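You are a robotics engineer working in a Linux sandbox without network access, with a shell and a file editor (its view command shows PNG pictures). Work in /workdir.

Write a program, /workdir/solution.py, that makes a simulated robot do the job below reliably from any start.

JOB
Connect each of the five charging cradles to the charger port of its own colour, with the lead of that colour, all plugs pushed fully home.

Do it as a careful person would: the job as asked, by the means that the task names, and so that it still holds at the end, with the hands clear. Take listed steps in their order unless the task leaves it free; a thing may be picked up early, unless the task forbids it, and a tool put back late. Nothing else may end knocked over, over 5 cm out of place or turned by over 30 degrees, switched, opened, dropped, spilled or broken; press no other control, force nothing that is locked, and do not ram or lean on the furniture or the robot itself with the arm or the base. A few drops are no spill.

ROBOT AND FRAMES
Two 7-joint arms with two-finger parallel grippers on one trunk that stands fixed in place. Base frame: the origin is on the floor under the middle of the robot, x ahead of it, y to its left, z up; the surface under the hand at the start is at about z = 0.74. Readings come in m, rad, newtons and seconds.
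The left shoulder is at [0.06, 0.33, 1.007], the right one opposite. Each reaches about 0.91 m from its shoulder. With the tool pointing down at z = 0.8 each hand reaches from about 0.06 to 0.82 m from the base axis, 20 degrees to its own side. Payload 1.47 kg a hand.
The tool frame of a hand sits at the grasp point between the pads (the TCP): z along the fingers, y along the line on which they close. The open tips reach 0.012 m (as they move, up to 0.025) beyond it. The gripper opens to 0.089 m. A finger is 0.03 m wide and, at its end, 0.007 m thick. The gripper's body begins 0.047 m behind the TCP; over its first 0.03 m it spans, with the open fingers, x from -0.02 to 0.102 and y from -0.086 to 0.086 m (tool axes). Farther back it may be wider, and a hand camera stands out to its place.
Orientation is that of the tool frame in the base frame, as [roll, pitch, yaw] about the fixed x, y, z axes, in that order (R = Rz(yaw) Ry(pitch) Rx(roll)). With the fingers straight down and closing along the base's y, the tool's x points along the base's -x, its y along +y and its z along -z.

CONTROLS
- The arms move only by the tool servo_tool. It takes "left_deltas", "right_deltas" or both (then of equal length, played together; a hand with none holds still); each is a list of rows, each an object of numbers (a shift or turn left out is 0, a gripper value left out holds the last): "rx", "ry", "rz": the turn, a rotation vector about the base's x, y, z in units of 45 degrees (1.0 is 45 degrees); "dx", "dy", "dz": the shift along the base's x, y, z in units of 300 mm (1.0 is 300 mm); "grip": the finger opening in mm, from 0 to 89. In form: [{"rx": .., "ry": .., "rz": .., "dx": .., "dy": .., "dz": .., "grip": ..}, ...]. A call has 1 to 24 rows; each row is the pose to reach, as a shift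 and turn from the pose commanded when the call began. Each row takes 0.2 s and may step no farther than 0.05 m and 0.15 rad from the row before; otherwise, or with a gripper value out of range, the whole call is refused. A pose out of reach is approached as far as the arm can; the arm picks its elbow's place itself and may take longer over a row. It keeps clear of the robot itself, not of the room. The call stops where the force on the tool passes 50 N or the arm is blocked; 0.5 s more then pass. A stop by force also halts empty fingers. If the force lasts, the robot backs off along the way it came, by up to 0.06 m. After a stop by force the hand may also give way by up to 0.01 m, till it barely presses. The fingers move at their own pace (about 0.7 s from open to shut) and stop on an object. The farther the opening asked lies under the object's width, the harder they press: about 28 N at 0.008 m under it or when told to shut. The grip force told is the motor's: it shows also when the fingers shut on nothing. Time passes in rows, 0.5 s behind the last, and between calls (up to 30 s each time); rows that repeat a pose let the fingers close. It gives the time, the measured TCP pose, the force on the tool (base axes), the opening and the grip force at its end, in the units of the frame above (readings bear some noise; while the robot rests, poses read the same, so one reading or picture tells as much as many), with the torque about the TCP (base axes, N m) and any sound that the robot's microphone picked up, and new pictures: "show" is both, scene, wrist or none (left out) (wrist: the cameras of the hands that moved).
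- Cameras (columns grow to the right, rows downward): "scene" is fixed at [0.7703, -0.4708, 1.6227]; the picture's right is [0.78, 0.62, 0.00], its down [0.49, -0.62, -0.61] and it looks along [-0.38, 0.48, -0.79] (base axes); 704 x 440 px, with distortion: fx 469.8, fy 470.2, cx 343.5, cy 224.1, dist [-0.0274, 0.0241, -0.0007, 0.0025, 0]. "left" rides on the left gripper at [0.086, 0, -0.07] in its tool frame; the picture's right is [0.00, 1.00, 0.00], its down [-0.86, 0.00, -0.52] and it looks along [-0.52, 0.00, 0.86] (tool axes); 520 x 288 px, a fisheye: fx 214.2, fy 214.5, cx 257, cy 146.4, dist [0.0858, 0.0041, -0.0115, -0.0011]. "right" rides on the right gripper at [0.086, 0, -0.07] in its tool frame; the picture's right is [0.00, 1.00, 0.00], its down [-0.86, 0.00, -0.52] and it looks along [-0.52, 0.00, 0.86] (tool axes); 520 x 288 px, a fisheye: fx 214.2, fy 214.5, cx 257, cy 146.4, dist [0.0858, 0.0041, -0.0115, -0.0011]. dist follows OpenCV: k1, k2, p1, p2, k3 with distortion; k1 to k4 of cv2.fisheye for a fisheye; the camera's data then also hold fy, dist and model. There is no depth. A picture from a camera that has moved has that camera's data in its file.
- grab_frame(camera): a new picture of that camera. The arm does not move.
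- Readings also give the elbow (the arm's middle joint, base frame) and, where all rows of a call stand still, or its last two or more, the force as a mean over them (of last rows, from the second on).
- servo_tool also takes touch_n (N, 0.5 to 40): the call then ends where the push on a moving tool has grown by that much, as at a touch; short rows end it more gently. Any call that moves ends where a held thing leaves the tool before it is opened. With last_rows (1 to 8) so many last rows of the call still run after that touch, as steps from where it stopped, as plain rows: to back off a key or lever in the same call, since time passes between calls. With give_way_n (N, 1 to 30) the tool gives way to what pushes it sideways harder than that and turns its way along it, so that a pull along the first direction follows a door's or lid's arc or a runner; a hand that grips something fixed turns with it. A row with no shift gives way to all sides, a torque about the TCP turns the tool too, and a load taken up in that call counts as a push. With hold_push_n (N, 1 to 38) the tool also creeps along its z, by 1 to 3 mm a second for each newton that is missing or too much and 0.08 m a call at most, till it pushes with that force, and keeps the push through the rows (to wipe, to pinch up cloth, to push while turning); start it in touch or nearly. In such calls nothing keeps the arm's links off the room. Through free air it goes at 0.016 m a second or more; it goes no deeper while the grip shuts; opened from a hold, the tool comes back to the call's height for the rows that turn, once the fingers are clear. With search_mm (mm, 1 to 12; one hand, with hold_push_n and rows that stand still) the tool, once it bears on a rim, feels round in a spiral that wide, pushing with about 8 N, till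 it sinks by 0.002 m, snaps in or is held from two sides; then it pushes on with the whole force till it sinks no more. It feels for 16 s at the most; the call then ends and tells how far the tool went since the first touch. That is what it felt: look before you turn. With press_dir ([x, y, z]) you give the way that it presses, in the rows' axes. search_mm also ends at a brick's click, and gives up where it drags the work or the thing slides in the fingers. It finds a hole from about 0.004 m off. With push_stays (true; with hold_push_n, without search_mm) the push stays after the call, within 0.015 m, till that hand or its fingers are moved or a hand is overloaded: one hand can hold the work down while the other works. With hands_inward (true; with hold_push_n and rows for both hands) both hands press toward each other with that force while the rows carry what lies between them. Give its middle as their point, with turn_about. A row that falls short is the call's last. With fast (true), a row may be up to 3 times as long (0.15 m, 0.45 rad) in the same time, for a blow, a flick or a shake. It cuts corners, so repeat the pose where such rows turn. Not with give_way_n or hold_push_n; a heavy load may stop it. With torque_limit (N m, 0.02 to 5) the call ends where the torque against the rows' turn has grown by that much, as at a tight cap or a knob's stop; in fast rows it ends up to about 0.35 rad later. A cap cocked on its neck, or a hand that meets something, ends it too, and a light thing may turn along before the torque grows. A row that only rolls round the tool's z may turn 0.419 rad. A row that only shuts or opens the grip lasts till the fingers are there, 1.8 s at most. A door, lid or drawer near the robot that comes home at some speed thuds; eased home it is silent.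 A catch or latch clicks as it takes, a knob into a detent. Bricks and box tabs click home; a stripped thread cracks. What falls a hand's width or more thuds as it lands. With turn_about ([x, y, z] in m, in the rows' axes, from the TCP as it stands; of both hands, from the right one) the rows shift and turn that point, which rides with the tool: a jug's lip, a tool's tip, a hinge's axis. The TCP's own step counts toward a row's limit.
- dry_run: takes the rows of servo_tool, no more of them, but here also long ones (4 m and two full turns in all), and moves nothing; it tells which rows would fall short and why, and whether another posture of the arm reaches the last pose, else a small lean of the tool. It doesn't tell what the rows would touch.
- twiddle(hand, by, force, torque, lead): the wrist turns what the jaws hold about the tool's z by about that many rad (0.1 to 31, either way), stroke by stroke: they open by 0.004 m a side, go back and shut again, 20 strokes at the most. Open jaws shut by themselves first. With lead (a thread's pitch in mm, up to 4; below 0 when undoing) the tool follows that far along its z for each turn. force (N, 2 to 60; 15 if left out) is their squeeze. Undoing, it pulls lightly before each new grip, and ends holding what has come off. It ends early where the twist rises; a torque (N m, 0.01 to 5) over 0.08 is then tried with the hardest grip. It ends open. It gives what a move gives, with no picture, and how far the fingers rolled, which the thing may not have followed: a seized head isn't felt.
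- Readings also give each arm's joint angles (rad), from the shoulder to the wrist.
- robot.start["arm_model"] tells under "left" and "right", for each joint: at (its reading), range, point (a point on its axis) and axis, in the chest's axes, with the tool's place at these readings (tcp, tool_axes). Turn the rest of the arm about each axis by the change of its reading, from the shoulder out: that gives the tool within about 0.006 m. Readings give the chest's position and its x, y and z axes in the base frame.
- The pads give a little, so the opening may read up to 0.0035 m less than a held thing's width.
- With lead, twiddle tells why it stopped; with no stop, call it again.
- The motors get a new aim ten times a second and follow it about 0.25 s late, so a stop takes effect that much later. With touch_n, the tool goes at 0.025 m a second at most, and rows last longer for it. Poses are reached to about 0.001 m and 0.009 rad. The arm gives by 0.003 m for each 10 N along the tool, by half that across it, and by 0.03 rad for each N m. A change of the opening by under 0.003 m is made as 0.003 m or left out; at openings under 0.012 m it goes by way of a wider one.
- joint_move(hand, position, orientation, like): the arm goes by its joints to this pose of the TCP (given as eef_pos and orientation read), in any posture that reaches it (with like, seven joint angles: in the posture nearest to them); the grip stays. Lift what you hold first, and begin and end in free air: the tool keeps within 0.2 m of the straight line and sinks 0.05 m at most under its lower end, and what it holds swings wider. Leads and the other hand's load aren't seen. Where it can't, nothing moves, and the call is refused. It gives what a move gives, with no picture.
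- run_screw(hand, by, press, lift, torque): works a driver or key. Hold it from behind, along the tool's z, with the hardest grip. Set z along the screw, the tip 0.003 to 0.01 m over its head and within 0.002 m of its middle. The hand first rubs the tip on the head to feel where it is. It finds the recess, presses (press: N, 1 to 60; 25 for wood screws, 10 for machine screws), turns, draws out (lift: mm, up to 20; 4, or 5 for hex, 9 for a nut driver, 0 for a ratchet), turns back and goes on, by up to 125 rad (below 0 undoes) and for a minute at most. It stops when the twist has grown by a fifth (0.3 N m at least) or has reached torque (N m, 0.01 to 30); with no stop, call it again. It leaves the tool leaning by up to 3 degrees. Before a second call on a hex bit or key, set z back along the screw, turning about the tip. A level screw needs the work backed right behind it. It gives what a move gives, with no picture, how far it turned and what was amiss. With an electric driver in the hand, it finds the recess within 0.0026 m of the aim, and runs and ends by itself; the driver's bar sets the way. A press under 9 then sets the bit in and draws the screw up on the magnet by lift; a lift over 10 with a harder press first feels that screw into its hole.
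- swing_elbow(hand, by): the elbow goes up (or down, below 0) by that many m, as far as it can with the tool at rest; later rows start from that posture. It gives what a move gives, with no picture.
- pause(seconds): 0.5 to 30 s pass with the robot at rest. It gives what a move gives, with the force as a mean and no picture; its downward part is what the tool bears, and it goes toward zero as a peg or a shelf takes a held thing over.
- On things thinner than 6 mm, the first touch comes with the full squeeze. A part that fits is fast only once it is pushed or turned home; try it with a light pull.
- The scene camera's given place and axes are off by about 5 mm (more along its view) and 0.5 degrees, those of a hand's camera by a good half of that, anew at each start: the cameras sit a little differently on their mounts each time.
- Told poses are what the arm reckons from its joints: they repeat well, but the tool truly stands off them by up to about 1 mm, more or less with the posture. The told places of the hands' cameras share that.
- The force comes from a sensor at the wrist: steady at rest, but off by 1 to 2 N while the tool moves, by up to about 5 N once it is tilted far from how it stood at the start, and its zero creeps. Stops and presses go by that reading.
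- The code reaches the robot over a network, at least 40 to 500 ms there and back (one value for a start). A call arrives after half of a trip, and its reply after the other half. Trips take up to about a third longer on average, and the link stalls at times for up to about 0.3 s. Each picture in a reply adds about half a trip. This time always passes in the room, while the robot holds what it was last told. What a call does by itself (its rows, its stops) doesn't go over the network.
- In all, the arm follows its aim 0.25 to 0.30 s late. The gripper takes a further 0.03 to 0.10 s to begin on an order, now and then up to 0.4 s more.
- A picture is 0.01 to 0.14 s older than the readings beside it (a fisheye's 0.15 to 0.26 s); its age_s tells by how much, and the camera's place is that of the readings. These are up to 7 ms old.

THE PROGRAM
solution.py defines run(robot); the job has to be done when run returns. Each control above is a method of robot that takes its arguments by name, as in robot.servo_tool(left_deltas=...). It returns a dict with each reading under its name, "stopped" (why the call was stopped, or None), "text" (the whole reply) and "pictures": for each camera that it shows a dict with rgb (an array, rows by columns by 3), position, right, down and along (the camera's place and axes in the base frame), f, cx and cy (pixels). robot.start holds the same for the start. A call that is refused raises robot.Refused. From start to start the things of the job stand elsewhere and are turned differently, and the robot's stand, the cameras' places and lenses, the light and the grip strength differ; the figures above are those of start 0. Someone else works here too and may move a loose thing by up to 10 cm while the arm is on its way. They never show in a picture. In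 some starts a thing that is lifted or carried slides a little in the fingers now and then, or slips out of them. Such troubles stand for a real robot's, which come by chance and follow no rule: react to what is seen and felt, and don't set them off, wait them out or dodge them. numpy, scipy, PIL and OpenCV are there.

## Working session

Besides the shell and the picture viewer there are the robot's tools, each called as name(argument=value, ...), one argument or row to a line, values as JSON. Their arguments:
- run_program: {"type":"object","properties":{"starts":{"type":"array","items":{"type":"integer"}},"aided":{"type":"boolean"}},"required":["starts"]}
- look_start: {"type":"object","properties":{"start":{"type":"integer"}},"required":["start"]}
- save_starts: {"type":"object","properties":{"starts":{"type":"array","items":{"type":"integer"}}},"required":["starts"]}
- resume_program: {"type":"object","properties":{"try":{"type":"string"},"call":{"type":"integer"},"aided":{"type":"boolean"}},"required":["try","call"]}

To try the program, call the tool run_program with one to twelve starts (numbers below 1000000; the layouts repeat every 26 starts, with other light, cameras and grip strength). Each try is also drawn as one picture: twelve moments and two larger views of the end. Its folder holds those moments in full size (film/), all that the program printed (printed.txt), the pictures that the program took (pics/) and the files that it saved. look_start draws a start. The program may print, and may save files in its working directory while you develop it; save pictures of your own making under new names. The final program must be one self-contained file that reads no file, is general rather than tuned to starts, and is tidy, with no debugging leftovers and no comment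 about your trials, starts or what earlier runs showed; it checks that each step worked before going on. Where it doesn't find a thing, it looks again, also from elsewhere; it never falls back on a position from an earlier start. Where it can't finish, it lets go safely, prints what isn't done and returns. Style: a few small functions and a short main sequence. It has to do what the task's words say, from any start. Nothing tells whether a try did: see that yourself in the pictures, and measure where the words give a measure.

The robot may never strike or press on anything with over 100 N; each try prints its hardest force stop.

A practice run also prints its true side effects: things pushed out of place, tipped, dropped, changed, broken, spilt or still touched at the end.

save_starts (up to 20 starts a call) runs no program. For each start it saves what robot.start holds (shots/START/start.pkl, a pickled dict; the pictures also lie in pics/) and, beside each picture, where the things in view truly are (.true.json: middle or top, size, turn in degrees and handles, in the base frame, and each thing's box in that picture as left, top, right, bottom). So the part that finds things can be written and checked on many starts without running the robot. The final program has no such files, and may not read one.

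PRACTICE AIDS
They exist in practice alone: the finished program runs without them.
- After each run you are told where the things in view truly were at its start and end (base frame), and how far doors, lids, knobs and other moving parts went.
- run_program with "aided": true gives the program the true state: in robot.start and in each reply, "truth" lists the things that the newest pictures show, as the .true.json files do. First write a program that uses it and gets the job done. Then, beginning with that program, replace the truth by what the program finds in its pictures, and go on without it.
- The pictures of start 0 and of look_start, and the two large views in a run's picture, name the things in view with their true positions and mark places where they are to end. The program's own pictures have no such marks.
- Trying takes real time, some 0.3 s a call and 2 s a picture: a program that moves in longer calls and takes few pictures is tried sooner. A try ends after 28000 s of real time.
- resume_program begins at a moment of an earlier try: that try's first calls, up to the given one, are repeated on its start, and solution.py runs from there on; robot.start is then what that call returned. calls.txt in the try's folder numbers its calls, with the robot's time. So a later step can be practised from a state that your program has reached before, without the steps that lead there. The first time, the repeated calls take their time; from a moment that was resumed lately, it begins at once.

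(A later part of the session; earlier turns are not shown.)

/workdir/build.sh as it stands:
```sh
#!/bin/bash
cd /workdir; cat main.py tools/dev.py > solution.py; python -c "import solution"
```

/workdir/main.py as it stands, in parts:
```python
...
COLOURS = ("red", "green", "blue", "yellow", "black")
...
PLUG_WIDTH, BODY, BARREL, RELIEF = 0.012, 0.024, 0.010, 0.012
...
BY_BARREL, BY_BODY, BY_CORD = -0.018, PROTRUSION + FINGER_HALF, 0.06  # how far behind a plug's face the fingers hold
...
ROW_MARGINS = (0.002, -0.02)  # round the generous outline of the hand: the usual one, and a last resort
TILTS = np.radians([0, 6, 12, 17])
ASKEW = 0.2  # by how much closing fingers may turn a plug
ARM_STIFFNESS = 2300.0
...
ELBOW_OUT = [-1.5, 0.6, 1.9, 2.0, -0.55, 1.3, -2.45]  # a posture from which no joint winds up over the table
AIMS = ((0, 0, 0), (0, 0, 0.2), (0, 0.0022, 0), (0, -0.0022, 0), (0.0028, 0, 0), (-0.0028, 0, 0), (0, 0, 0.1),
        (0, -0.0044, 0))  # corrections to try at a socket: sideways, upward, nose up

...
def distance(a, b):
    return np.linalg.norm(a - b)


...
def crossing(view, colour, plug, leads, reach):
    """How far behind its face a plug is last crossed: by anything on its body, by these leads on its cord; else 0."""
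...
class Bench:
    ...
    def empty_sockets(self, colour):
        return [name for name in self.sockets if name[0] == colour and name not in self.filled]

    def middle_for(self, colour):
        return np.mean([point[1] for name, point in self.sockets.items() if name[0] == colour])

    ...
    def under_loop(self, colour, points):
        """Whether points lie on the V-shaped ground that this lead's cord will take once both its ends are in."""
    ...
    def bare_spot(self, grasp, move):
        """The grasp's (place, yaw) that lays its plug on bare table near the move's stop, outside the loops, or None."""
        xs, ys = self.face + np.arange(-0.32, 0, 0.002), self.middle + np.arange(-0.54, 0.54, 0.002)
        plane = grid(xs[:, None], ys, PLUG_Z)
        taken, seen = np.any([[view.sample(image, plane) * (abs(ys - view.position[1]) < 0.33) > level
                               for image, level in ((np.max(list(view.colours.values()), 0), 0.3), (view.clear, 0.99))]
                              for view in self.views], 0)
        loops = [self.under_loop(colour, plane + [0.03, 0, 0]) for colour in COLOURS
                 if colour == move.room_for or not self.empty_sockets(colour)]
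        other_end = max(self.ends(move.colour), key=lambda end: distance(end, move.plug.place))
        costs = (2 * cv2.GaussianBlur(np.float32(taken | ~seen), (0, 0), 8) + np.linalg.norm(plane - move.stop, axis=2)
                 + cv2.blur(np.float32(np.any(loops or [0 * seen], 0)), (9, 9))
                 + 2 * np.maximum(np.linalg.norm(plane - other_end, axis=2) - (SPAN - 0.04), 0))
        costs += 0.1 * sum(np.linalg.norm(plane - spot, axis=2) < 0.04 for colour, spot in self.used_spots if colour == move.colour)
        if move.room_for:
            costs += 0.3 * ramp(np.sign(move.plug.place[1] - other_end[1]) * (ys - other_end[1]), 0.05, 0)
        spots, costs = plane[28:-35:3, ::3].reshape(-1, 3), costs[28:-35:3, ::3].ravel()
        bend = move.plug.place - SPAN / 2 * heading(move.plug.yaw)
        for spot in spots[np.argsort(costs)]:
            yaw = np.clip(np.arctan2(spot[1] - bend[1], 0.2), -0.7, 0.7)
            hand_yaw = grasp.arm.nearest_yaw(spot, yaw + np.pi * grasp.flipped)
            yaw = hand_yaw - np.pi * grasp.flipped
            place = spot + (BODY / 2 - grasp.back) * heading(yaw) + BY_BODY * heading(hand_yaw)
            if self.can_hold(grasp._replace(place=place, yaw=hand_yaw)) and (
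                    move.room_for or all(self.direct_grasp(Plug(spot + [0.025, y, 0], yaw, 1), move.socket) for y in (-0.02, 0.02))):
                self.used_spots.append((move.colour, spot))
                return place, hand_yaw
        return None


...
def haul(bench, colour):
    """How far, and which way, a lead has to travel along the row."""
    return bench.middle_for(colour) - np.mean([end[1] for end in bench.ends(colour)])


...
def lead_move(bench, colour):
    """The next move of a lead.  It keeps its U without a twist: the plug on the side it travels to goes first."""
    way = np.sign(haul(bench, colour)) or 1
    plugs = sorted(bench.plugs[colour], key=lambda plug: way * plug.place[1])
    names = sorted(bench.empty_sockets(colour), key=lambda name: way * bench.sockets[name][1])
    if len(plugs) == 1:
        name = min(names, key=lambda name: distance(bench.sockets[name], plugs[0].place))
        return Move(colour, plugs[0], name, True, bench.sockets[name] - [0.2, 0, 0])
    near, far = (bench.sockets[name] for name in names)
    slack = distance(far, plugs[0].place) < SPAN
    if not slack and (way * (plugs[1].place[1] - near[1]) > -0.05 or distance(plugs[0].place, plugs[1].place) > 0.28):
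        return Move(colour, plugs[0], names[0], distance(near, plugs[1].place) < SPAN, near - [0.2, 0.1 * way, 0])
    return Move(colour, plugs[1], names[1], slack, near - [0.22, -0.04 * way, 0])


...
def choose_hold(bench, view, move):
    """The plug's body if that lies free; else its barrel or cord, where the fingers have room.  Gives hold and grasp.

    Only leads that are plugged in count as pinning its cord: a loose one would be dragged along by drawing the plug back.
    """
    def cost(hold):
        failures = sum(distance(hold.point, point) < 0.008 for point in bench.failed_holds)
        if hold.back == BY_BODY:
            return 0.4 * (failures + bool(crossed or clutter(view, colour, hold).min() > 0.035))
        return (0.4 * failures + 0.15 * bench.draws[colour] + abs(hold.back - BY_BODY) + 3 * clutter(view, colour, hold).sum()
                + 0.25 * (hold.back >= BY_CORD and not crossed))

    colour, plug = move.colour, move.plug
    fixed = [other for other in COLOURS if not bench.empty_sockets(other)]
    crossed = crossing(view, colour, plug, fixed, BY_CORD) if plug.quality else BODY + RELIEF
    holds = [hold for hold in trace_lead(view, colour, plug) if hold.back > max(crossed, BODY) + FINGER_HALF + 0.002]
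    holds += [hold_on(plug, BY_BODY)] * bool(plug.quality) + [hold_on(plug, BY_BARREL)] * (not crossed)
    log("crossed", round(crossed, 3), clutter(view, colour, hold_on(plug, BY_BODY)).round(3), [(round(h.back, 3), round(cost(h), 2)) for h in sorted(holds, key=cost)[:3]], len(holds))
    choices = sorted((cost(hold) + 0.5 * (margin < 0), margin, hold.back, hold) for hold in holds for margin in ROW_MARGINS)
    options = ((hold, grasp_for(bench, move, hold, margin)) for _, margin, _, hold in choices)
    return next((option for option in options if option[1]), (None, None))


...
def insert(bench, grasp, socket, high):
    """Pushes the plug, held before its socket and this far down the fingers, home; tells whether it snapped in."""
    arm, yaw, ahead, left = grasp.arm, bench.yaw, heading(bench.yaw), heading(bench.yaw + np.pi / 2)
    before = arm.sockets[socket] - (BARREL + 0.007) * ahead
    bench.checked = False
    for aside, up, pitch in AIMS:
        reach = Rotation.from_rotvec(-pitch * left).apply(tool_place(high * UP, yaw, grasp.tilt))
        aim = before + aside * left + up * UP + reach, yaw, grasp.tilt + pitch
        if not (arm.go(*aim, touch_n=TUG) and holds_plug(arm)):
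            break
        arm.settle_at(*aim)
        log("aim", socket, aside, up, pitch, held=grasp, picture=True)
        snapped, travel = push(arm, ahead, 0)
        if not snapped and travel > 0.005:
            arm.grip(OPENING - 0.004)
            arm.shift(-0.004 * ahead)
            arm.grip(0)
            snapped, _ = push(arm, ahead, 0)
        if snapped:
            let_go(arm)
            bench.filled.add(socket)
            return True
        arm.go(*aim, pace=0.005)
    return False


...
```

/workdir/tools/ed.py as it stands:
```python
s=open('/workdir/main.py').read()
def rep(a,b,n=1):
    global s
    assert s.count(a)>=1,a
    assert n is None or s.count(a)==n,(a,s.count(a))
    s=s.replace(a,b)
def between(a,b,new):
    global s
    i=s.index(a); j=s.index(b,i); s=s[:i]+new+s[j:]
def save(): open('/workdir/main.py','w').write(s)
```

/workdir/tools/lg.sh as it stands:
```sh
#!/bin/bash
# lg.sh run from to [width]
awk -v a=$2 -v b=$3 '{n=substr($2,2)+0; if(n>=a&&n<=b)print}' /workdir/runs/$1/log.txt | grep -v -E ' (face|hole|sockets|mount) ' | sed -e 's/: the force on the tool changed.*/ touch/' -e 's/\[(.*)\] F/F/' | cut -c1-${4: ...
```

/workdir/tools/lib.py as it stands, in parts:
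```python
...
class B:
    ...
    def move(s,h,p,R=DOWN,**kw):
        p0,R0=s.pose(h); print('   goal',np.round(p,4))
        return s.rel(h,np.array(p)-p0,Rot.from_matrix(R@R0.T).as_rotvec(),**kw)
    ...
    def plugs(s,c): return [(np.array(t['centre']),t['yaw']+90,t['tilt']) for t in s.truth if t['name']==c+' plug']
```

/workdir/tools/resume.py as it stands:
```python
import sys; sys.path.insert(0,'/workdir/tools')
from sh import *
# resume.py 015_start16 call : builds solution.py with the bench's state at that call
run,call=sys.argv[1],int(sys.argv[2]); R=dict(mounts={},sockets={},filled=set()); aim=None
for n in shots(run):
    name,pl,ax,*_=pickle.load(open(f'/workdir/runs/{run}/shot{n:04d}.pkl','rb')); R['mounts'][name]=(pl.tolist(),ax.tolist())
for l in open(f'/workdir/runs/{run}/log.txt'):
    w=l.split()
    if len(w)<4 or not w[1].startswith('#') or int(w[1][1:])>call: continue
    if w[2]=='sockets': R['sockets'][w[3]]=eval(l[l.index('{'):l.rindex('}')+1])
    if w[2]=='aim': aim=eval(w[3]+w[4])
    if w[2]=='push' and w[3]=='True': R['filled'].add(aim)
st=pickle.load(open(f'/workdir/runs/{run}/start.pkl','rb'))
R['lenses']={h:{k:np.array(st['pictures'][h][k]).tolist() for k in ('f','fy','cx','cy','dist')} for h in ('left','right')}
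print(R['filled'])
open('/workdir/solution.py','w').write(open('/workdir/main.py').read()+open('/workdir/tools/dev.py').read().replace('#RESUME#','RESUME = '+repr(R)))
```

```bash
cd /workdir; python tools/top.py 2 24_168:97,165,267,292,331,532; ./tools/lg.sh 024_start168 260 345 220
```

```text
 433.7 #267 plugs red ['(0.5293 0.1979 59d q0.96)', '(0.5641 0.1562 60d q0.87)'] | TRUE (0.5297 0.2001 0.746 59d t90) (0.5617 0.1561 0.746 59d t90)
 433.7 #267 plugs blue ['(0.3476 -0.2970 -93d q0.95)', '(0.5571 -0.3028 -26d q0.92)'] | TRUE (0.3433 -0.2980 0.746 -93d t88) (0.5536 -0.3039 0.746 -27d t90)
 433.7 #267 plugs yellow ['(0.5509 0.3846 36d q0.92)', '(0.5794 0.3470 37d q0.88)'] | TRUE (0.5516 0.3875 0.746 35d t90) (0.5796 0.3485 0.746 35d t90)
 433.7 #267 joints [-1.6  0.6  2.1  2.3 -0.5  1.2 -2.4] [-1.5  0.6  2.1  2.3 -0.5  1.2 -2.3]
 433.7 #267 effort {'red': 5.0, 'blue': 12.9, 'yellow': 10.4}
 433.7 #267 MOVE yellow X (0.5794 0.3470 37d q0.88) [0.57  0.34  0.746] False red
 439.9 #270 inspect left ['(0.5790 0.3474 35d q0.94)', '(0.5506 0.3862 35d q0.91)'] | TRUE (0.5516 0.3875 0.746 35d t90) (0.5796 0.3485 0.746 35d t90)
 439.9 #270 crossed 0 [0.016 0.   ] [(0.02, 0.0), (0.042, 0.03), (0.044, 0.03)] 66
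 451.4 #277 pick 42 left tilt 0.0 yaw 38.0 flip False off [-0.5 -0.2  0.1] w 0.007 F [-0.1  0.3  0.2] | INHAND [23.7 -1.2  3.5] dyaw -3 tilt 90 [0.5796 0.3485 0.746 ]
 456.3 #279 pull True [-0.04890801 -0.03810521  0.015     ] [0.4962 0.2848 0.7809] w 0.007 F [0.1 0.1 0.3]
 456.3 #279 spot (array([0.39687094, 0.3315059 , 0.746     ]), 0.46610452492895016)
 465.3 #282 carry True [0.3789 0.3225 0.8447] w 0.007 F [0.3 0.1 0.3] | INHAND [24.  -1.   3.7] dyaw -2 tilt 90 [0.4188 0.3415 0.825 ]
 469.4 #283 lay [0.3797 0.3226 0.7699] w 0.007 F [0.1 0.1 0.2]
 482.9 #292 plugs red ['(0.5295 0.1982 59d q0.97)', '(0.5637 0.1563 61d q0.89)'] | TRUE (0.5297 0.2001 0.746 59d t90) (0.5617 0.1561 0.746 59d t90)
 482.9 #292 plugs blue ['(0.3477 -0.2968 -94d q0.95)', '(0.5575 -0.3032 -26d q0.92)'] | TRUE (0.3433 -0.2980 0.746 -93d t88) (0.5536 -0.3039 0.746 -27d t90)
 482.9 #292 plugs yellow ['(0.5490 0.3834 32d q0.90)', '(0.4206 0.3846 75d q0.90)'] | TRUE (0.5501 0.3847 0.746 31d t90) (0.4198 0.3864 0.747 73d t88)
 482.9 #292 joints [-1.7  0.5  2.2  2.3 -0.5  1.2 -2.4] [-1.5  0.6  2.1  2.3 -0.5  1.2 -2.3]
 482.9 #292 effort {'red': 4.0, 'blue': 12.9, 'yellow': 10.9}
 482.9 #292 MOVE red cradle (0.5295 0.1982 59d q0.97) [0.396 0.076 0.776] True None
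 496.0 #296 unwind left [-1.794, -0.496, 2.047, 2.138, 0.597, 0.859, -2.227] [-1.595, 0.691, 2.103, 2.135, -0.592, 1.428, -2.423]
 499.9 #299 inspect left ['(0.5293 0.1992 59d q0.96)', '(0.5611 0.1552 59d q0.93)'] | TRUE (0.5297 0.2001 0.746 59d t90) (0.5617 0.1561 0.746 59d t90)
 499.9 #299 crossed 0 [0.08 0.  ] [(0.02, 0.0), (0.05, 0.03), (0.048, 0.03)] 43
 510.2 #306 pick 20 left tilt 0.0 yaw 59.0 flip False off [ 1.  -0.   0.4] w 0.0122 F [0.1 0.1 0.2] | INHAND [ 0.4 -0.4 -0.5] dyaw 0 tilt 90 [0.5307 0.1991 0.746 ]
 521.9 #309 carry True [0.5387 0.3494 0.8441] w 0.0122 F [-0.1 -0.5 -0.1] | INHAND [1.3 0.5 0.2] dyaw -0 tilt 91 [0.56  0.35  0.821]
 531.2 #316 aim ('red', 'cradle') 0 0 0 | INHAND [ 0.4 -0.4 -0.4] dyaw -0 tilt 91 [0.597 0.35  0.776]
 539.2 #322 push True 9.5 F [-9.9  0.1  2.6] end [0.5922 0.3503 0.7996]
 552.3 #331 plugs red ['(0.5976 0.1893 76d q0.96)'] | TRUE (0.6130 0.3500 0.776 0d t90) (0.5957 0.1917 0.746 78d t90)
 552.3 #331 plugs blue ['(0.3474 -0.2966 -93d q0.95)', '(0.5569 -0.3027 -26d q0.92)'] | TRUE (0.3433 -0.2980 0.746 -93d t88) (0.5536 -0.3039 0.746 -27d t90)
 552.3 #331 plugs yellow ['(0.4202 0.3837 75d q0.89)', '(0.5485 0.3823 32d q0.89)'] | TRUE (0.5501 0.3847 0.746 31d t90) (0.4198 0.3864 0.747 73d t88)
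 552.3 #331 joints [-1.7  0.6  2.1  2.3 -0.5  1.2 -2.4] [-1.5  0.6  2.1  2.3 -0.5  1.2 -2.3]
 552.3 #331 effort {'red': 2.1, 'blue': 11.9, 'yellow': 10.9}
 552.3 #331 MOVE red port (0.5976 0.1893 76d q0.96) [0.416 0.036 0.776] True None
 557.7 #334 inspect left ['(0.5968 0.1907 78d q0.95)'] | TRUE (0.6130 0.3500 0.776 0d t90) (0.5957 0.1917 0.746 78d t90)
 557.7 #334 crossed 0.036 [0.189 0.113] [(0.064, 0.05), (0.066, 0.05), (0.068, 0.05)] 59
 571.8 #344 pick 136 left tilt 0.0 yaw 26.0 flip False off [-0.1 -0.1 -0.3] w 0.0 F [0.2 0.1 0.3] | INHAND [  4.5 -84.4  33.9] dyaw -26 tilt 90 [0.613 0.    0.776]
 571.8 #344 lay [0.5538 0.0649 0.7654] w 0.0 F [0.2 0.1 0.3]
```

View /workdir/v/a.png

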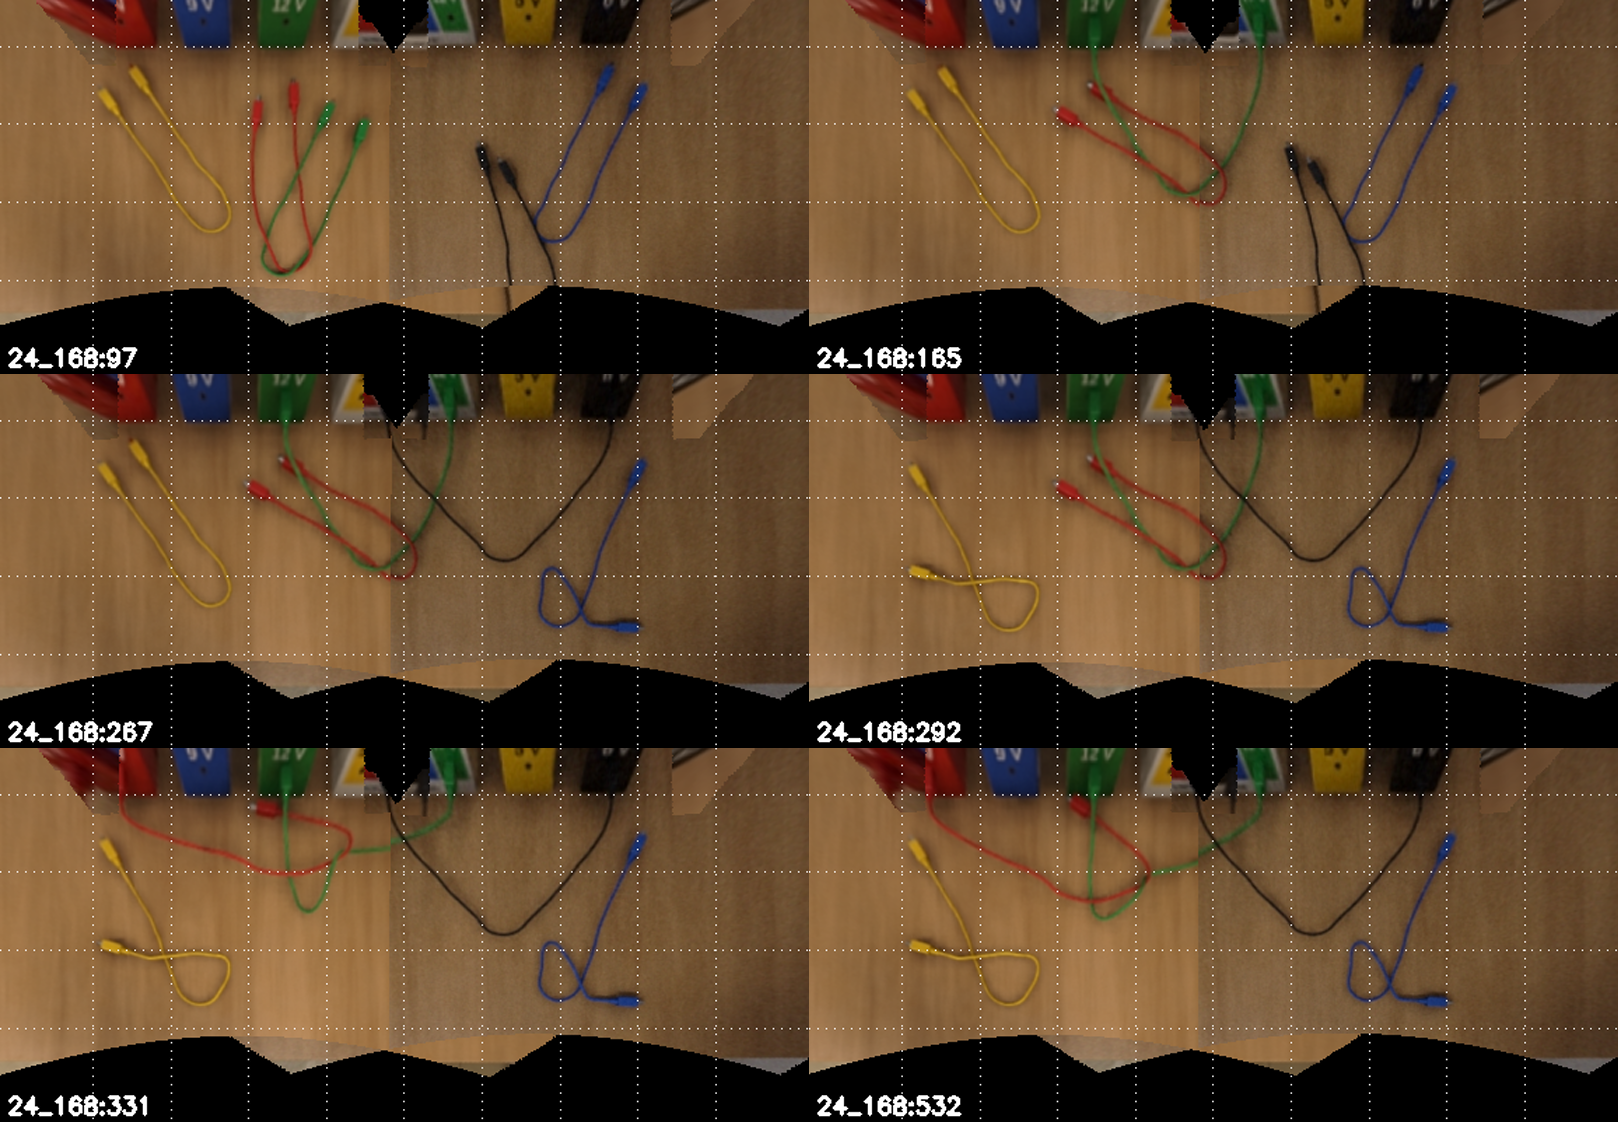

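```bash
cd /workdir; ./tools/lg.sh 024_start194 1025 1140 230 | grep -v -E 'STOP|joints|effort|plugs' ; echo ...; ./tools/lg.sh 024_start194 2090 2175 230 | grep -v -E 'STOP|joints|effort|plugs'
```

```text
1639.3 #1031 MOVE yellow cradle (0.3812 0.0562 -93d q0.93) [ 0.416 -0.16   0.776] True None
1652.1 #1036 unwind right [-1.337, -0.59, 2.135, 1.984, 0.634, 0.923, -1.042] [-1.587, 0.693, 2.098, 2.129, -0.595, 1.435, -2.419]
1657.0 #1039 inspect right ['(0.3785 0.0499 -92d q0.88)'] | TRUE (0.6130 0.0720 0.776 0d t90) (0.3790 0.0500 0.752 -90d t64)
1657.0 #1039 crossed 0 [0.    0.025] [(0.02, 0.0), (0.042, 0.02), (0.044, 0.02)] 45
1667.2 #1044 unwind right [-1.356, -0.531, 2.176, 2.025, 0.571, 0.881, -1.04] [-1.59, 0.696, 2.1, 2.131, -0.59, 1.433, -2.423]
1681.4 #1054 pick 20 right tilt 0.0 yaw -92.0 flip False off [-0.4 -0.2 -0.1] w 0.0119 F [ 0.4  0.8 -0.1] | INHAND [-0.2  0.5  5.1] dyaw -0 tilt 64 [0.3785 0.05   0.751 ]
1697.5 #1057 carry True [ 0.5388 -0.1598  0.8443] w 0.0119 F [ 0.6  0.8 -0.6] | INHAND [-0.9 -0.2  6. ] dyaw 0 tilt 64 [ 0.558 -0.16   0.827]
1702.0 #1060 aim ('yellow', 'cradle') 0 0 0 | INHAND [-0.5 -0.2  5.6] dyaw 0 tilt 67 [ 0.596 -0.16   0.781]
1707.1 #1063 push False 0.6 F [-14.1  -1.5   5.9] end [ 0.5863 -0.1598  0.7994]
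1711.8 #1068 aim ('yellow', 'cradle') 0 0 0.2 | INHAND [-1.9 -0.8  7.4] dyaw 0 tilt 78 [ 0.595 -0.161  0.778]
1715.8 #1070 push False 0.1 F [-7.7 -1.   3.5] end [ 0.5822 -0.1605  0.7952]
1720.2 #1075 aim ('yellow', 'cradle') 0 0.0022 0 | INHAND [-0.7 -0.1  5.5] dyaw 0 tilt 67 [ 0.596 -0.16   0.784]
1725.5 #1078 push False 0.3 F [-13.5  -1.    6.2] end [ 0.5878 -0.16    0.8018]
1730.1 #1083 aim ('yellow', 'cradle') 0 -0.0022 0 | INHAND [-0.9 -0.6  5.2] dyaw 0 tilt 67 [ 0.596 -0.16   0.779]
1735.2 #1086 push False 0.6 F [-13.4  -1.7   3.6] end [ 0.5862 -0.1591  0.7957]
1741.8 #1093 aim ('yellow', 'cradle') 0.0028 0 0 | INHAND [-0.1 -0.4  5. ] dyaw 0 tilt 67 [ 0.596 -0.158  0.781]
1746.9 #1096 push False 0.5 F [-12.8  -1.    3.7] end [ 0.5863 -0.1563  0.7979]
1751.3 #1101 aim ('yellow', 'cradle') -0.0028 0 0 | INHAND [-0.7  0.   5.5] dyaw -1 tilt 67 [ 0.596  -0.1632  0.781 ]
1756.5 #1104 push False 0.3 F [-13.8  -1.5   4. ] end [ 0.586  -0.1632  0.7979]
1761.0 #1109 aim ('yellow', 'cradle') 0 0 0.1 | INHAND [-1.3  0.1  7.2] dyaw 0 tilt 72 [ 0.595 -0.16   0.78 ]
1764.9 #1111 push False -0.1 F [-8.5 -1.1  5.6] end [ 0.5841 -0.16    0.7978]
1769.1 #1116 aim ('yellow', 'cradle') 0 -0.0044 0 | INHAND [-0.5  0.1  5. ] dyaw 0 tilt 67 [ 0.596 -0.16   0.776]
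1774.2 #1119 push False 0.9 F [-13.1  -0.8   3.7] end [ 0.5866 -0.16    0.7938]
1776.5 #1121 spot (array([ 0.43942426, -0.20973061,  0.746     ]), -0.6999999999999997)
1785.7 #1124 carry True [ 0.424  -0.1968  0.8444] w 0.0119 F [ 0.4  1.3 -1. ] | INHAND [-0.5  0.   4.9] dyaw 0 tilt 67 [ 0.439  -0.2094  0.826 ]
1789.7 #1125 lay [ 0.4244 -0.1975  0.7694] w 0.0119 F [ 0.4  1.1 -0.7]
1803.3 #1134 MOVE yellow cradle (0.4319 -0.2080 -87d q0.97) [ 0.416 -0.16   0.776] True None
1814.3 #1138 unwind right [-2.018, 0.009, 2.388, 2.494, -0.021, 0.651, -1.244] [-1.587, 0.691, 2.096, 2.128, -0.592, 1.435, -2.423]
...
3228.2 #2095 MOVE yellow cradle (0.4021 -0.0249 17d q0.88) [ 0.416 -0.16   0.776] True None
3238.1 #2100 unwind right [-1.799, -0.152, 2.545, 2.323, 0.129, 0.705, -2.784] [-1.585, 0.696, 2.094, 2.131, -0.592, 1.429, -2.421]
3241.7 #2103 inspect right ['(0.4003 -0.0284 -41d q0.83)'] | TRUE (0.6130 0.0720 0.776 0d t90) (0.3970 -0.0314 0.755 -40d t54)
3248.0 #2108 beside right ['(0.3969 -0.0297 -34d q0.63)'] | TRUE (0.6130 0.0720 0.776 0d t90) (0.3970 -0.0314 0.755 -40d t54)
3254.4 #2112 beside right ['(0.3992 -0.0250 -50d q0.82)'] | TRUE (0.6130 0.0720 0.776 0d t90) (0.3970 -0.0314 0.755 -40d t54)
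3259.7 #2116 inspect right ['(0.4019 -0.0281 -4d q0.80)'] | TRUE (0.6130 0.0720 0.776 0d t90) (0.3970 -0.0314 0.755 -40d t54)
3264.2 #2120 beside right ['(0.3999 -0.0273 17d q0.83)'] | TRUE (0.6130 0.0720 0.776 0d t90) (0.3970 -0.0314 0.755 -40d t54)
3274.6 #2125 unwind right [-0.469, -0.227, 1.241, 2.564, 0.342, 0.681, -1.93] [-1.585, 0.693, 2.094, 2.124, -0.59, 1.44, -2.421]
3278.3 #2128 beside right ['(0.3976 -0.0295 -52d q0.66)'] | TRUE (0.6130 0.0720 0.776 0d t90) (0.3970 -0.0314 0.755 -40d t54)
3287.2 #2133 unwind right [-1.346, -0.258, 2.093, 2.313, 0.342, 0.731, -2.566] [-1.555, 0.716, 2.084, 2.122, -0.618, 1.454, -2.402]
3290.7 #2136 inspect right ['(0.4002 -0.0299 -37d q0.81)'] | TRUE (0.6130 0.0720 0.776 0d t90) (0.3970 -0.0314 0.755 -40d t54)
3295.0 #2140 beside right ['(0.4030 -0.0282 -0d q0.76)'] | TRUE (0.6130 0.0720 0.776 0d t90) (0.3970 -0.0314 0.755 -40d t54)
3299.7 #2144 beside right ['(0.4006 -0.0276 -52d q0.83)'] | TRUE (0.6130 0.0720 0.776 0d t90) (0.3970 -0.0314 0.755 -40d t54)
3299.7 #2144 crossed 0 [0. 0.] [(0.02, 0.0), (0.042, 0.02), (0.044, 0.02)] 66
3314.4 #2155 pick 20 right tilt 0.0 yaw -37.0 flip False off [-0.4 -0.3 -0.5] w 0.0119 F [-0.6  1.1  0.1] | INHAND [5.1 0.  0.5] dyaw 3 tilt 90 [ 0.4038 -0.0333  0.746 ]
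3327.7 #2158 carry True [ 0.539  -0.16    0.8444] w 0.0119 F [ 0.   1.2 -0.4] | INHAND [ 5.  -0.8  0.9] dyaw 1 tilt 90 [ 0.564  -0.1608  0.822 ]
3332.3 #2161 aim ('yellow', 'cradle') 0 0 0 | INHAND [ 4.8  3.4 -0.1] dyaw 17 tilt 90 [ 0.6014 -0.1562  0.776 ]
3340.6 #2168 push True 9.9 F [-16.6  -3.1   6.8] end [ 0.5879 -0.1596  0.799 ]
```

```bash
cd /workdir; for r in runs/02[2-4]_*; do awk -v r=${r#runs/} '$3=="aim" && $6==0 && $7==0 && $8==0 {line=$0; getline; while($3!="push" && getline>0); print r, line, $4}' $r/log.txt; done | sed -e 's/ aim / /' -e 's/0 0 0 | INHAND//' | awk '{t=0; for(i=1;i<=NF;i++) if($i=="tilt") t=$(i+1); if ($NF!="True" || t<86 || t>94) print}' | cut -c1-150
```

```text
022_start64 3166.0 #1681 ('green', 'cradle')  [-29.1   1.    6.4] dyaw -180 tilt 110 [0.565 0.16  0.781] False
023_start116  690.5 #401 ('red', 'port')  [-1.2  0.3  4.6] dyaw 0 tilt 68 [0.595 0.036 0.78 ] False
023_start116  877.4 #519 ('red', 'port')  [-1.3  0.  -2.6] dyaw 3 tilt 91 [0.595  0.0367 0.773 ] False
023_start116 1020.1 #604 ('red', 'cradle')  [0.4 0.6 1.3] dyaw 0 tilt 85 [0.597 0.35  0.777] True
023_start116 1079.8 #642 ('green', 'cradle')  [-1.4 -0.3  2.7] dyaw -0 tilt 76 [0.595 0.16  0.779] False
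023_start116 1551.5 #899 ('yellow', 'cradle')  [-0.2  0.8  4.5] dyaw 0 tilt 67 [ 0.595 -0.16   0.781] False
023_start116 1718.0 #1008 ('yellow', 'cradle')  [-0.8  1.4  3.6] dyaw 0 tilt 73 [ 0.594 -0.161  0.779] False
023_start142 1557.5 #770 ('red', 'port')  [-26.3  -1.3   1.9] dyaw -180 tilt 100 [0.57   0.0358 0.778 ] False
024_start132  500.6 #283 ('green', 'port')  [0.2 0.2 1.2] dyaw -1 tilt 83 [ 0.695  -0.0222  0.777 ] False
024_start142 2875.7 #1747 ('green', 'port')  [-22.1  13.4   0.6] dyaw 92 tilt 70 [ 0.5755 -0.059   0.78  ] False
024_start146  467.8 #237 ('black', 'port')  [ 0.4 -0.1  2.6] dyaw 0 tilt 80 [ 0.646 -0.051  0.778] False
024_start156  287.1 #186 ('red', 'cradle')  [ 1.   0.4 -0.3] dyaw -0 tilt 95 [0.646 0.399 0.776] True
024_start156  932.9 #531 ('blue', 'cradle')  [-12.8 -12.8   3.9] dyaw -92 tilt 74 [0.6315 0.291  0.78  ] False
024_start194 1441.1 #908 ('red', 'port')  [-1.6 -1.3  2.1] dyaw 0 tilt 76 [0.595 0.036 0.779] False
024_start194 1702.0 #1060 ('yellow', 'cradle')  [-0.5 -0.2  5.6] dyaw 0 tilt 67 [ 0.596 -0.16   0.781] False
024_start194 1855.6 #1162 ('yellow', 'cradle')  [0.3 0.4 5.1] dyaw 0 tilt 69 [ 0.597 -0.16   0.78 ] False
024_start194 1995.0 #1257 ('yellow', 'cradle')  [ 0.3 -0.7  5.7] dyaw 0 tilt 66 [ 0.597 -0.161  0.781] False
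024_start194 2141.6 #1359 ('yellow', 'cradle')  [-0.4  0.3  3.7] dyaw 0 tilt 68 [ 0.596 -0.16   0.78 ] False
024_start194 2543.4 #1621 ('yellow', 'cradle')  [ 0.1 -3.7  9.3] dyaw -15 tilt 55 [ 0.5966 -0.1634  0.783 ] False
024_start194 2732.6 #1747 ('yellow', 'cradle')  [-0.9 -0.3  6.6] dyaw 0 tilt 60 [ 0.596 -0.16   0.782] False
024_start194 2934.6 #1891 ('yellow', 'cradle')  [ 5.4 -0.6  9.5] dyaw 0 tilt 53 [ 0.602 -0.16   0.785] False
024_start194 3107.6 #2010 ('yellow', 'cradle')  [-1.6 -0.   7.6] dyaw 0 tilt 56 [ 0.595 -0.16   0.784] False
024_start60  912.5 #455 ('black', 'cradle')  [-11.4 -11.8   0.7] dyaw -95 tilt 97 [ 0.6859 -0.268   0.777 ] True
024_start60 1858.5 #883 ('blue', 'cradle')  [-27.   -0.1   1.7] dyaw 180 tilt 85 [0.669 0.254 0.778] True
024_start60 2000.6 #950 ('yellow', 'cradle')  [-1.2  0.8  1.1] dyaw -0 tilt 81 [ 0.697 -0.16   0.778] True
024_start90 1208.6 #730 ('blue', 'port')  [-2.   0.7 -0.5] dyaw 0 tilt 87 [ 0.597  -0.0368  0.775 ] False
024_start90 1331.0 #815 ('blue', 'cradle')  [1.7 2.5 6.9] dyaw 11 tilt 57 [0.5978 0.2575 0.782 ] False
024_start90 1476.8 #915 ('blue', 'cradle')  [-15.5  13.3   1.5] dyaw 92 tilt 83 [0.5815 0.268  0.777 ] False
024_start90 1954.0 #1240 ('red', 'port')  [-2.6  2.2  2.3] dyaw 9 tilt 79 [0.5948 0.038  0.778 ] False
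```

```bash
cd /workdir; python - <<'E'
import sys; sys.path.insert(0,'tools')
from ed import *
import ed
ed.rep('''AIMS = ((0, 0, 0), (0, 0, 0.2), (0, 0.0022, 0), (0, -0.0022, 0), (0.0028, 0, 0), (-0.0028, 0, 0), (0, 0, 0.1),
        (0, -0.0044, 0))  # corrections to try at a socket: sideways, upward, nose up''','''AIMS = ((0, 0, 0), (0, 0, 0.2), (0, 0, 0.4), (0, 0.0022, 0), (0, -0.0022, 0), (0.0028, 0, 0), (-0.0028, 0, 0), (0, 0, 0.1),
        (0, 0, 0.55), (0, -0.0044, 0))  # corrections to try at a socket: sideways, upward, nose up''')
ed.rep('''    for aside, up, pitch in AIMS:
''','''    for aside, up, pitch in (aim for aim in AIMS if grasp.tilt + aim[2] < MOST_TILT):
''')
ed.rep('''TILTS = np.radians([0, 6, 12, 17])
''','''TILTS, MOST_TILT = np.radians([0, 6, 12, 17]), 0.72
''')
ed.rep('''    def middle_for(self, colour):''','''    def connected(self):
        return [colour for colour in COLOURS if not self.empty_sockets(colour)]

    def middle_for(self, colour):''')
ed.rep('''        loops = [self.under_loop(colour, plane + [0.03, 0, 0]) for colour in COLOURS
                 if colour == move.room_for or not self.empty_sockets(colour)]
''','''        loops = [self.under_loop(colour, plane + [0.03, 0, 0]) for colour in COLOURS if colour in (move.room_for, *self.connected())]
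''')
ed.rep('''    fixed = [other for other in COLOURS if not bench.empty_sockets(other)]
    crossed = crossing(view, colour, plug, fixed, BY_CORD) if plug.quality else BODY + RELIEF
''','''    crossed = crossing(view, colour, plug, bench.connected(), BY_CORD) if plug.quality else BODY + RELIEF
''')
ed.rep('''    """The next move of a lead.  It keeps its U without a twist: the plug on the side it travels to goes first."""
''','''    """The next move of a lead.  It keeps its U without a twist: the plug on the side it travels to goes first.

    The other one goes first if the cord is too short for that, or would drag it further under a connected lead.
    """
''')
ed.rep('''    if not slack and (way * (plugs[1].place[1] - near[1]) > -0.05 or distance(plugs[0].place, plugs[1].place) > 0.28):
''','''    trailing = not slack and (way * (plugs[1].place[1] - near[1]) > -0.05 or distance(plugs[0].place, plugs[1].place) > 0.28)
    covered = abs(haul(bench, colour)) < 0.08 and any(bench.under_loop(other, plugs[0].place) for other in bench.connected())
    if trailing or covered:
''')
ed.save()
E
python tools/resume.py 024_start194 1022; ./tools/lg.sh 024_start194 1010 1031 120
```

```text
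{('red', 'port'), ('black', 'port'), ('red', 'cradle'), ('black', 'cradle'), ('green', 'port'), ('yellow', 'port'), ('green', 'cradle')}
1612.2 #1011 carry True [0.5387 0.0737 0.8448] w 0.0119 F [-0.6  0.1 -0.3] | INHAND [ 1.3 -0.7 -0.5] dyaw 0 tilt 90 [0.5
1616.9 #1014 aim ('yellow', 'port') 0 0 0 | INHAND [ 0.8 -0.7 -0.1] dyaw 0 tilt 90 [0.598 0.073 0.776]
1625.9 #1021 push True 9.8 F [-16.    4.3   5.9] end [0.5922 0.0729 0.7992]
1639.3 #1031 plugs blue ['(0.4635 -0.1345 25d q0.97)', '(0.4634 -0.2794 5d q0.95)'] | TRUE (0.4627 -0.1343 0.746 26d t90
1639.3 #1031 plugs yellow ['(0.3812 0.0562 -93d q0.93)'] | TRUE (0.6130 0.0720 0.776 0d t90) (0.3790 0.0500 0.752 -90d t
1639.3 #1031 joints [-1.6  0.6  2.1  2.3 -0.6  1.3 -2.3] [-1.5  0.6  2.1  2.2 -0.5  1.2 -2.3]
1639.3 #1031 effort {'blue': 10.3, 'yellow': 2.1}
1639.3 #1031 MOVE yellow cradle (0.3812 0.0562 -93d q0.93) [ 0.416 -0.16   0.776] True None
```

resume_program(
  try="024_start194",
  call=1023,
  aided=true,
)

```text
start 194: the program ran to its end; ended at 2146 s after 328 calls; force stops 0; side effects: none; picture: runs/025_start194/film.png
truly, at the start (base frame, m): red lead middle [0.416, 0.158, 0.744]; red plug middle [0.527, 0.191, 0.746], turned -97.0 degrees; red plug middle [0.549, 0.144, 0.746], turned -87.0 degrees; blue lead middle [0.445, -0.223, 0.742]; blue plug middle [0.566, -0.256, 0.746], turned -117.0 degrees; blue plug middle [0.544, -0.299, 0.746], turned -118.0 degrees; green lead middle [0.402, 0.13, 0.743]; green plug middle [0.525, 0.103, 0.746], turned -116.0 degrees; green plug middle [0.504, 0.058, 0.746], turned -106.0 degrees; yellow lead middle [0.455, 0.289, 0.742]; yellow plug middle [0.541, 0.38, 0.746], turned -55.0 degrees; yellow plug middle [0.569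, 0.341, 0.746], turned -55.0 degrees; black lead middle [0.341, -0.152, 0.743]; black plug middle [0.467, -0.101, 0.746], turned -74.0 degrees; black plug middle [0.448, -0.131, 0.746], turned -62.0 degrees; electric corkscrew middle [0.706, 0.16, 0.824], turned -90.0 degrees
truly, at the end (base frame, m): red lead middle [0.521, 0.174, 0.758]; red plug middle [0.6, 0.35, 0.776], turned -90.0 degrees; red plug middle [0.6, 0.036, 0.776], turned -90.0 degrees; blue lead middle [0.504, 0.108, 0.758]; blue plug middle [0.6, 0.255, 0.776], turned -90.0 degrees; blue plug middle [0.6, -0.036, 0.776], turned -90.0 degrees; green lead middle [0.532, 0.059, 0.764]; green plug middle [0.6, 0.16, 0.776], turned -90.0 degrees; green plug middle [0.6, -0.072, 0.776], turned -90.0 degrees; yellow lead middle [0.495, -0.055, 0.759]; yellow plug middle [0.6, 0.072, 0.776], turned -90.0 degrees; yellow plug middle [0.6, -0.16, 0.776], turned -90.0 degrees; black lead middle [0.497, -0.124, 0.756]; black plug middle [0.6, 0.0, 0.776], turned -90.0 degrees; black plug middle [0.6, -0.255, 0.776], turned -90.0 degrees; milk whisk middle [0.706, 0.35, 0.828], turned -90.0 degrees
clock 2146 wall 1018 calls 328
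```

```bash
cd /workdir; python tools/res.py 025; ./tools/lg.sh 025_start194 0 110 200 | grep -E 'aim|push|pick'; ./build.sh
```

```text
025_194 ok |  yC7:uuxxS bC66:L bP92:S bC132:uuS....u......=10
1678.0 #26 pick 20 right tilt 0.0 yaw -91.0 flip False off [-0.5 -0.4  0.2] w 0.0119 F [ 0.5  0.9 -0.1] | INHAND [-0.7  0.5  4.8] dyaw 1 tilt 64 [0.379 0.05  0.751]
1698.6 #32 aim ('yellow', 'cradle') 0 0 0 | INHAND [-0.8  0.1  4.7] dyaw -0 tilt 67 [ 0.596 -0.16   0.781]
1702.6 #34 push False 0.2 F [-8.2 -0.9  5.2] end [ 0.587  -0.1596  0.8006]
1709.3 #41 aim ('yellow', 'cradle') 0 0 0.2 | INHAND [-2.1  0.1  7.2] dyaw 0 tilt 78 [ 0.595 -0.16   0.778]
1713.3 #43 push False 0.0 F [-7.5 -0.5  3.4] end [ 0.5821 -0.1603  0.7955]
1720.0 #50 aim ('yellow', 'cradle') 0 0 0.4 | INHAND [-2.7 -0.4  9.6] dyaw 0 tilt 90 [ 0.595 -0.161  0.775]
1728.2 #56 push True 9.0 F [-11.2  -1.    7. ] end [ 0.5873 -0.1597  0.791 ]
1758.6 #78 pick 20 right tilt 0.0 yaw 27.0 flip False off [-0.1 -0.4  0.2] w 0.0119 F [ 0.1  0.7 -0.6] | INHAND [-0.4 -0.3 -0.2] dyaw -0 tilt 90 [ 0.4506 -0.1461  0.746 ]
1807.8 #107 pick 20 right tilt 0.0 yaw -31.0 flip False off [-0.3 -0.3  0. ] w 0.0119 F [ 0.3  1.3 -0.5] | INHAND [-0.3  0.4 -0. ] dyaw 0 tilt 90 [ 0.4631 -0.2837  0.746 ]
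```

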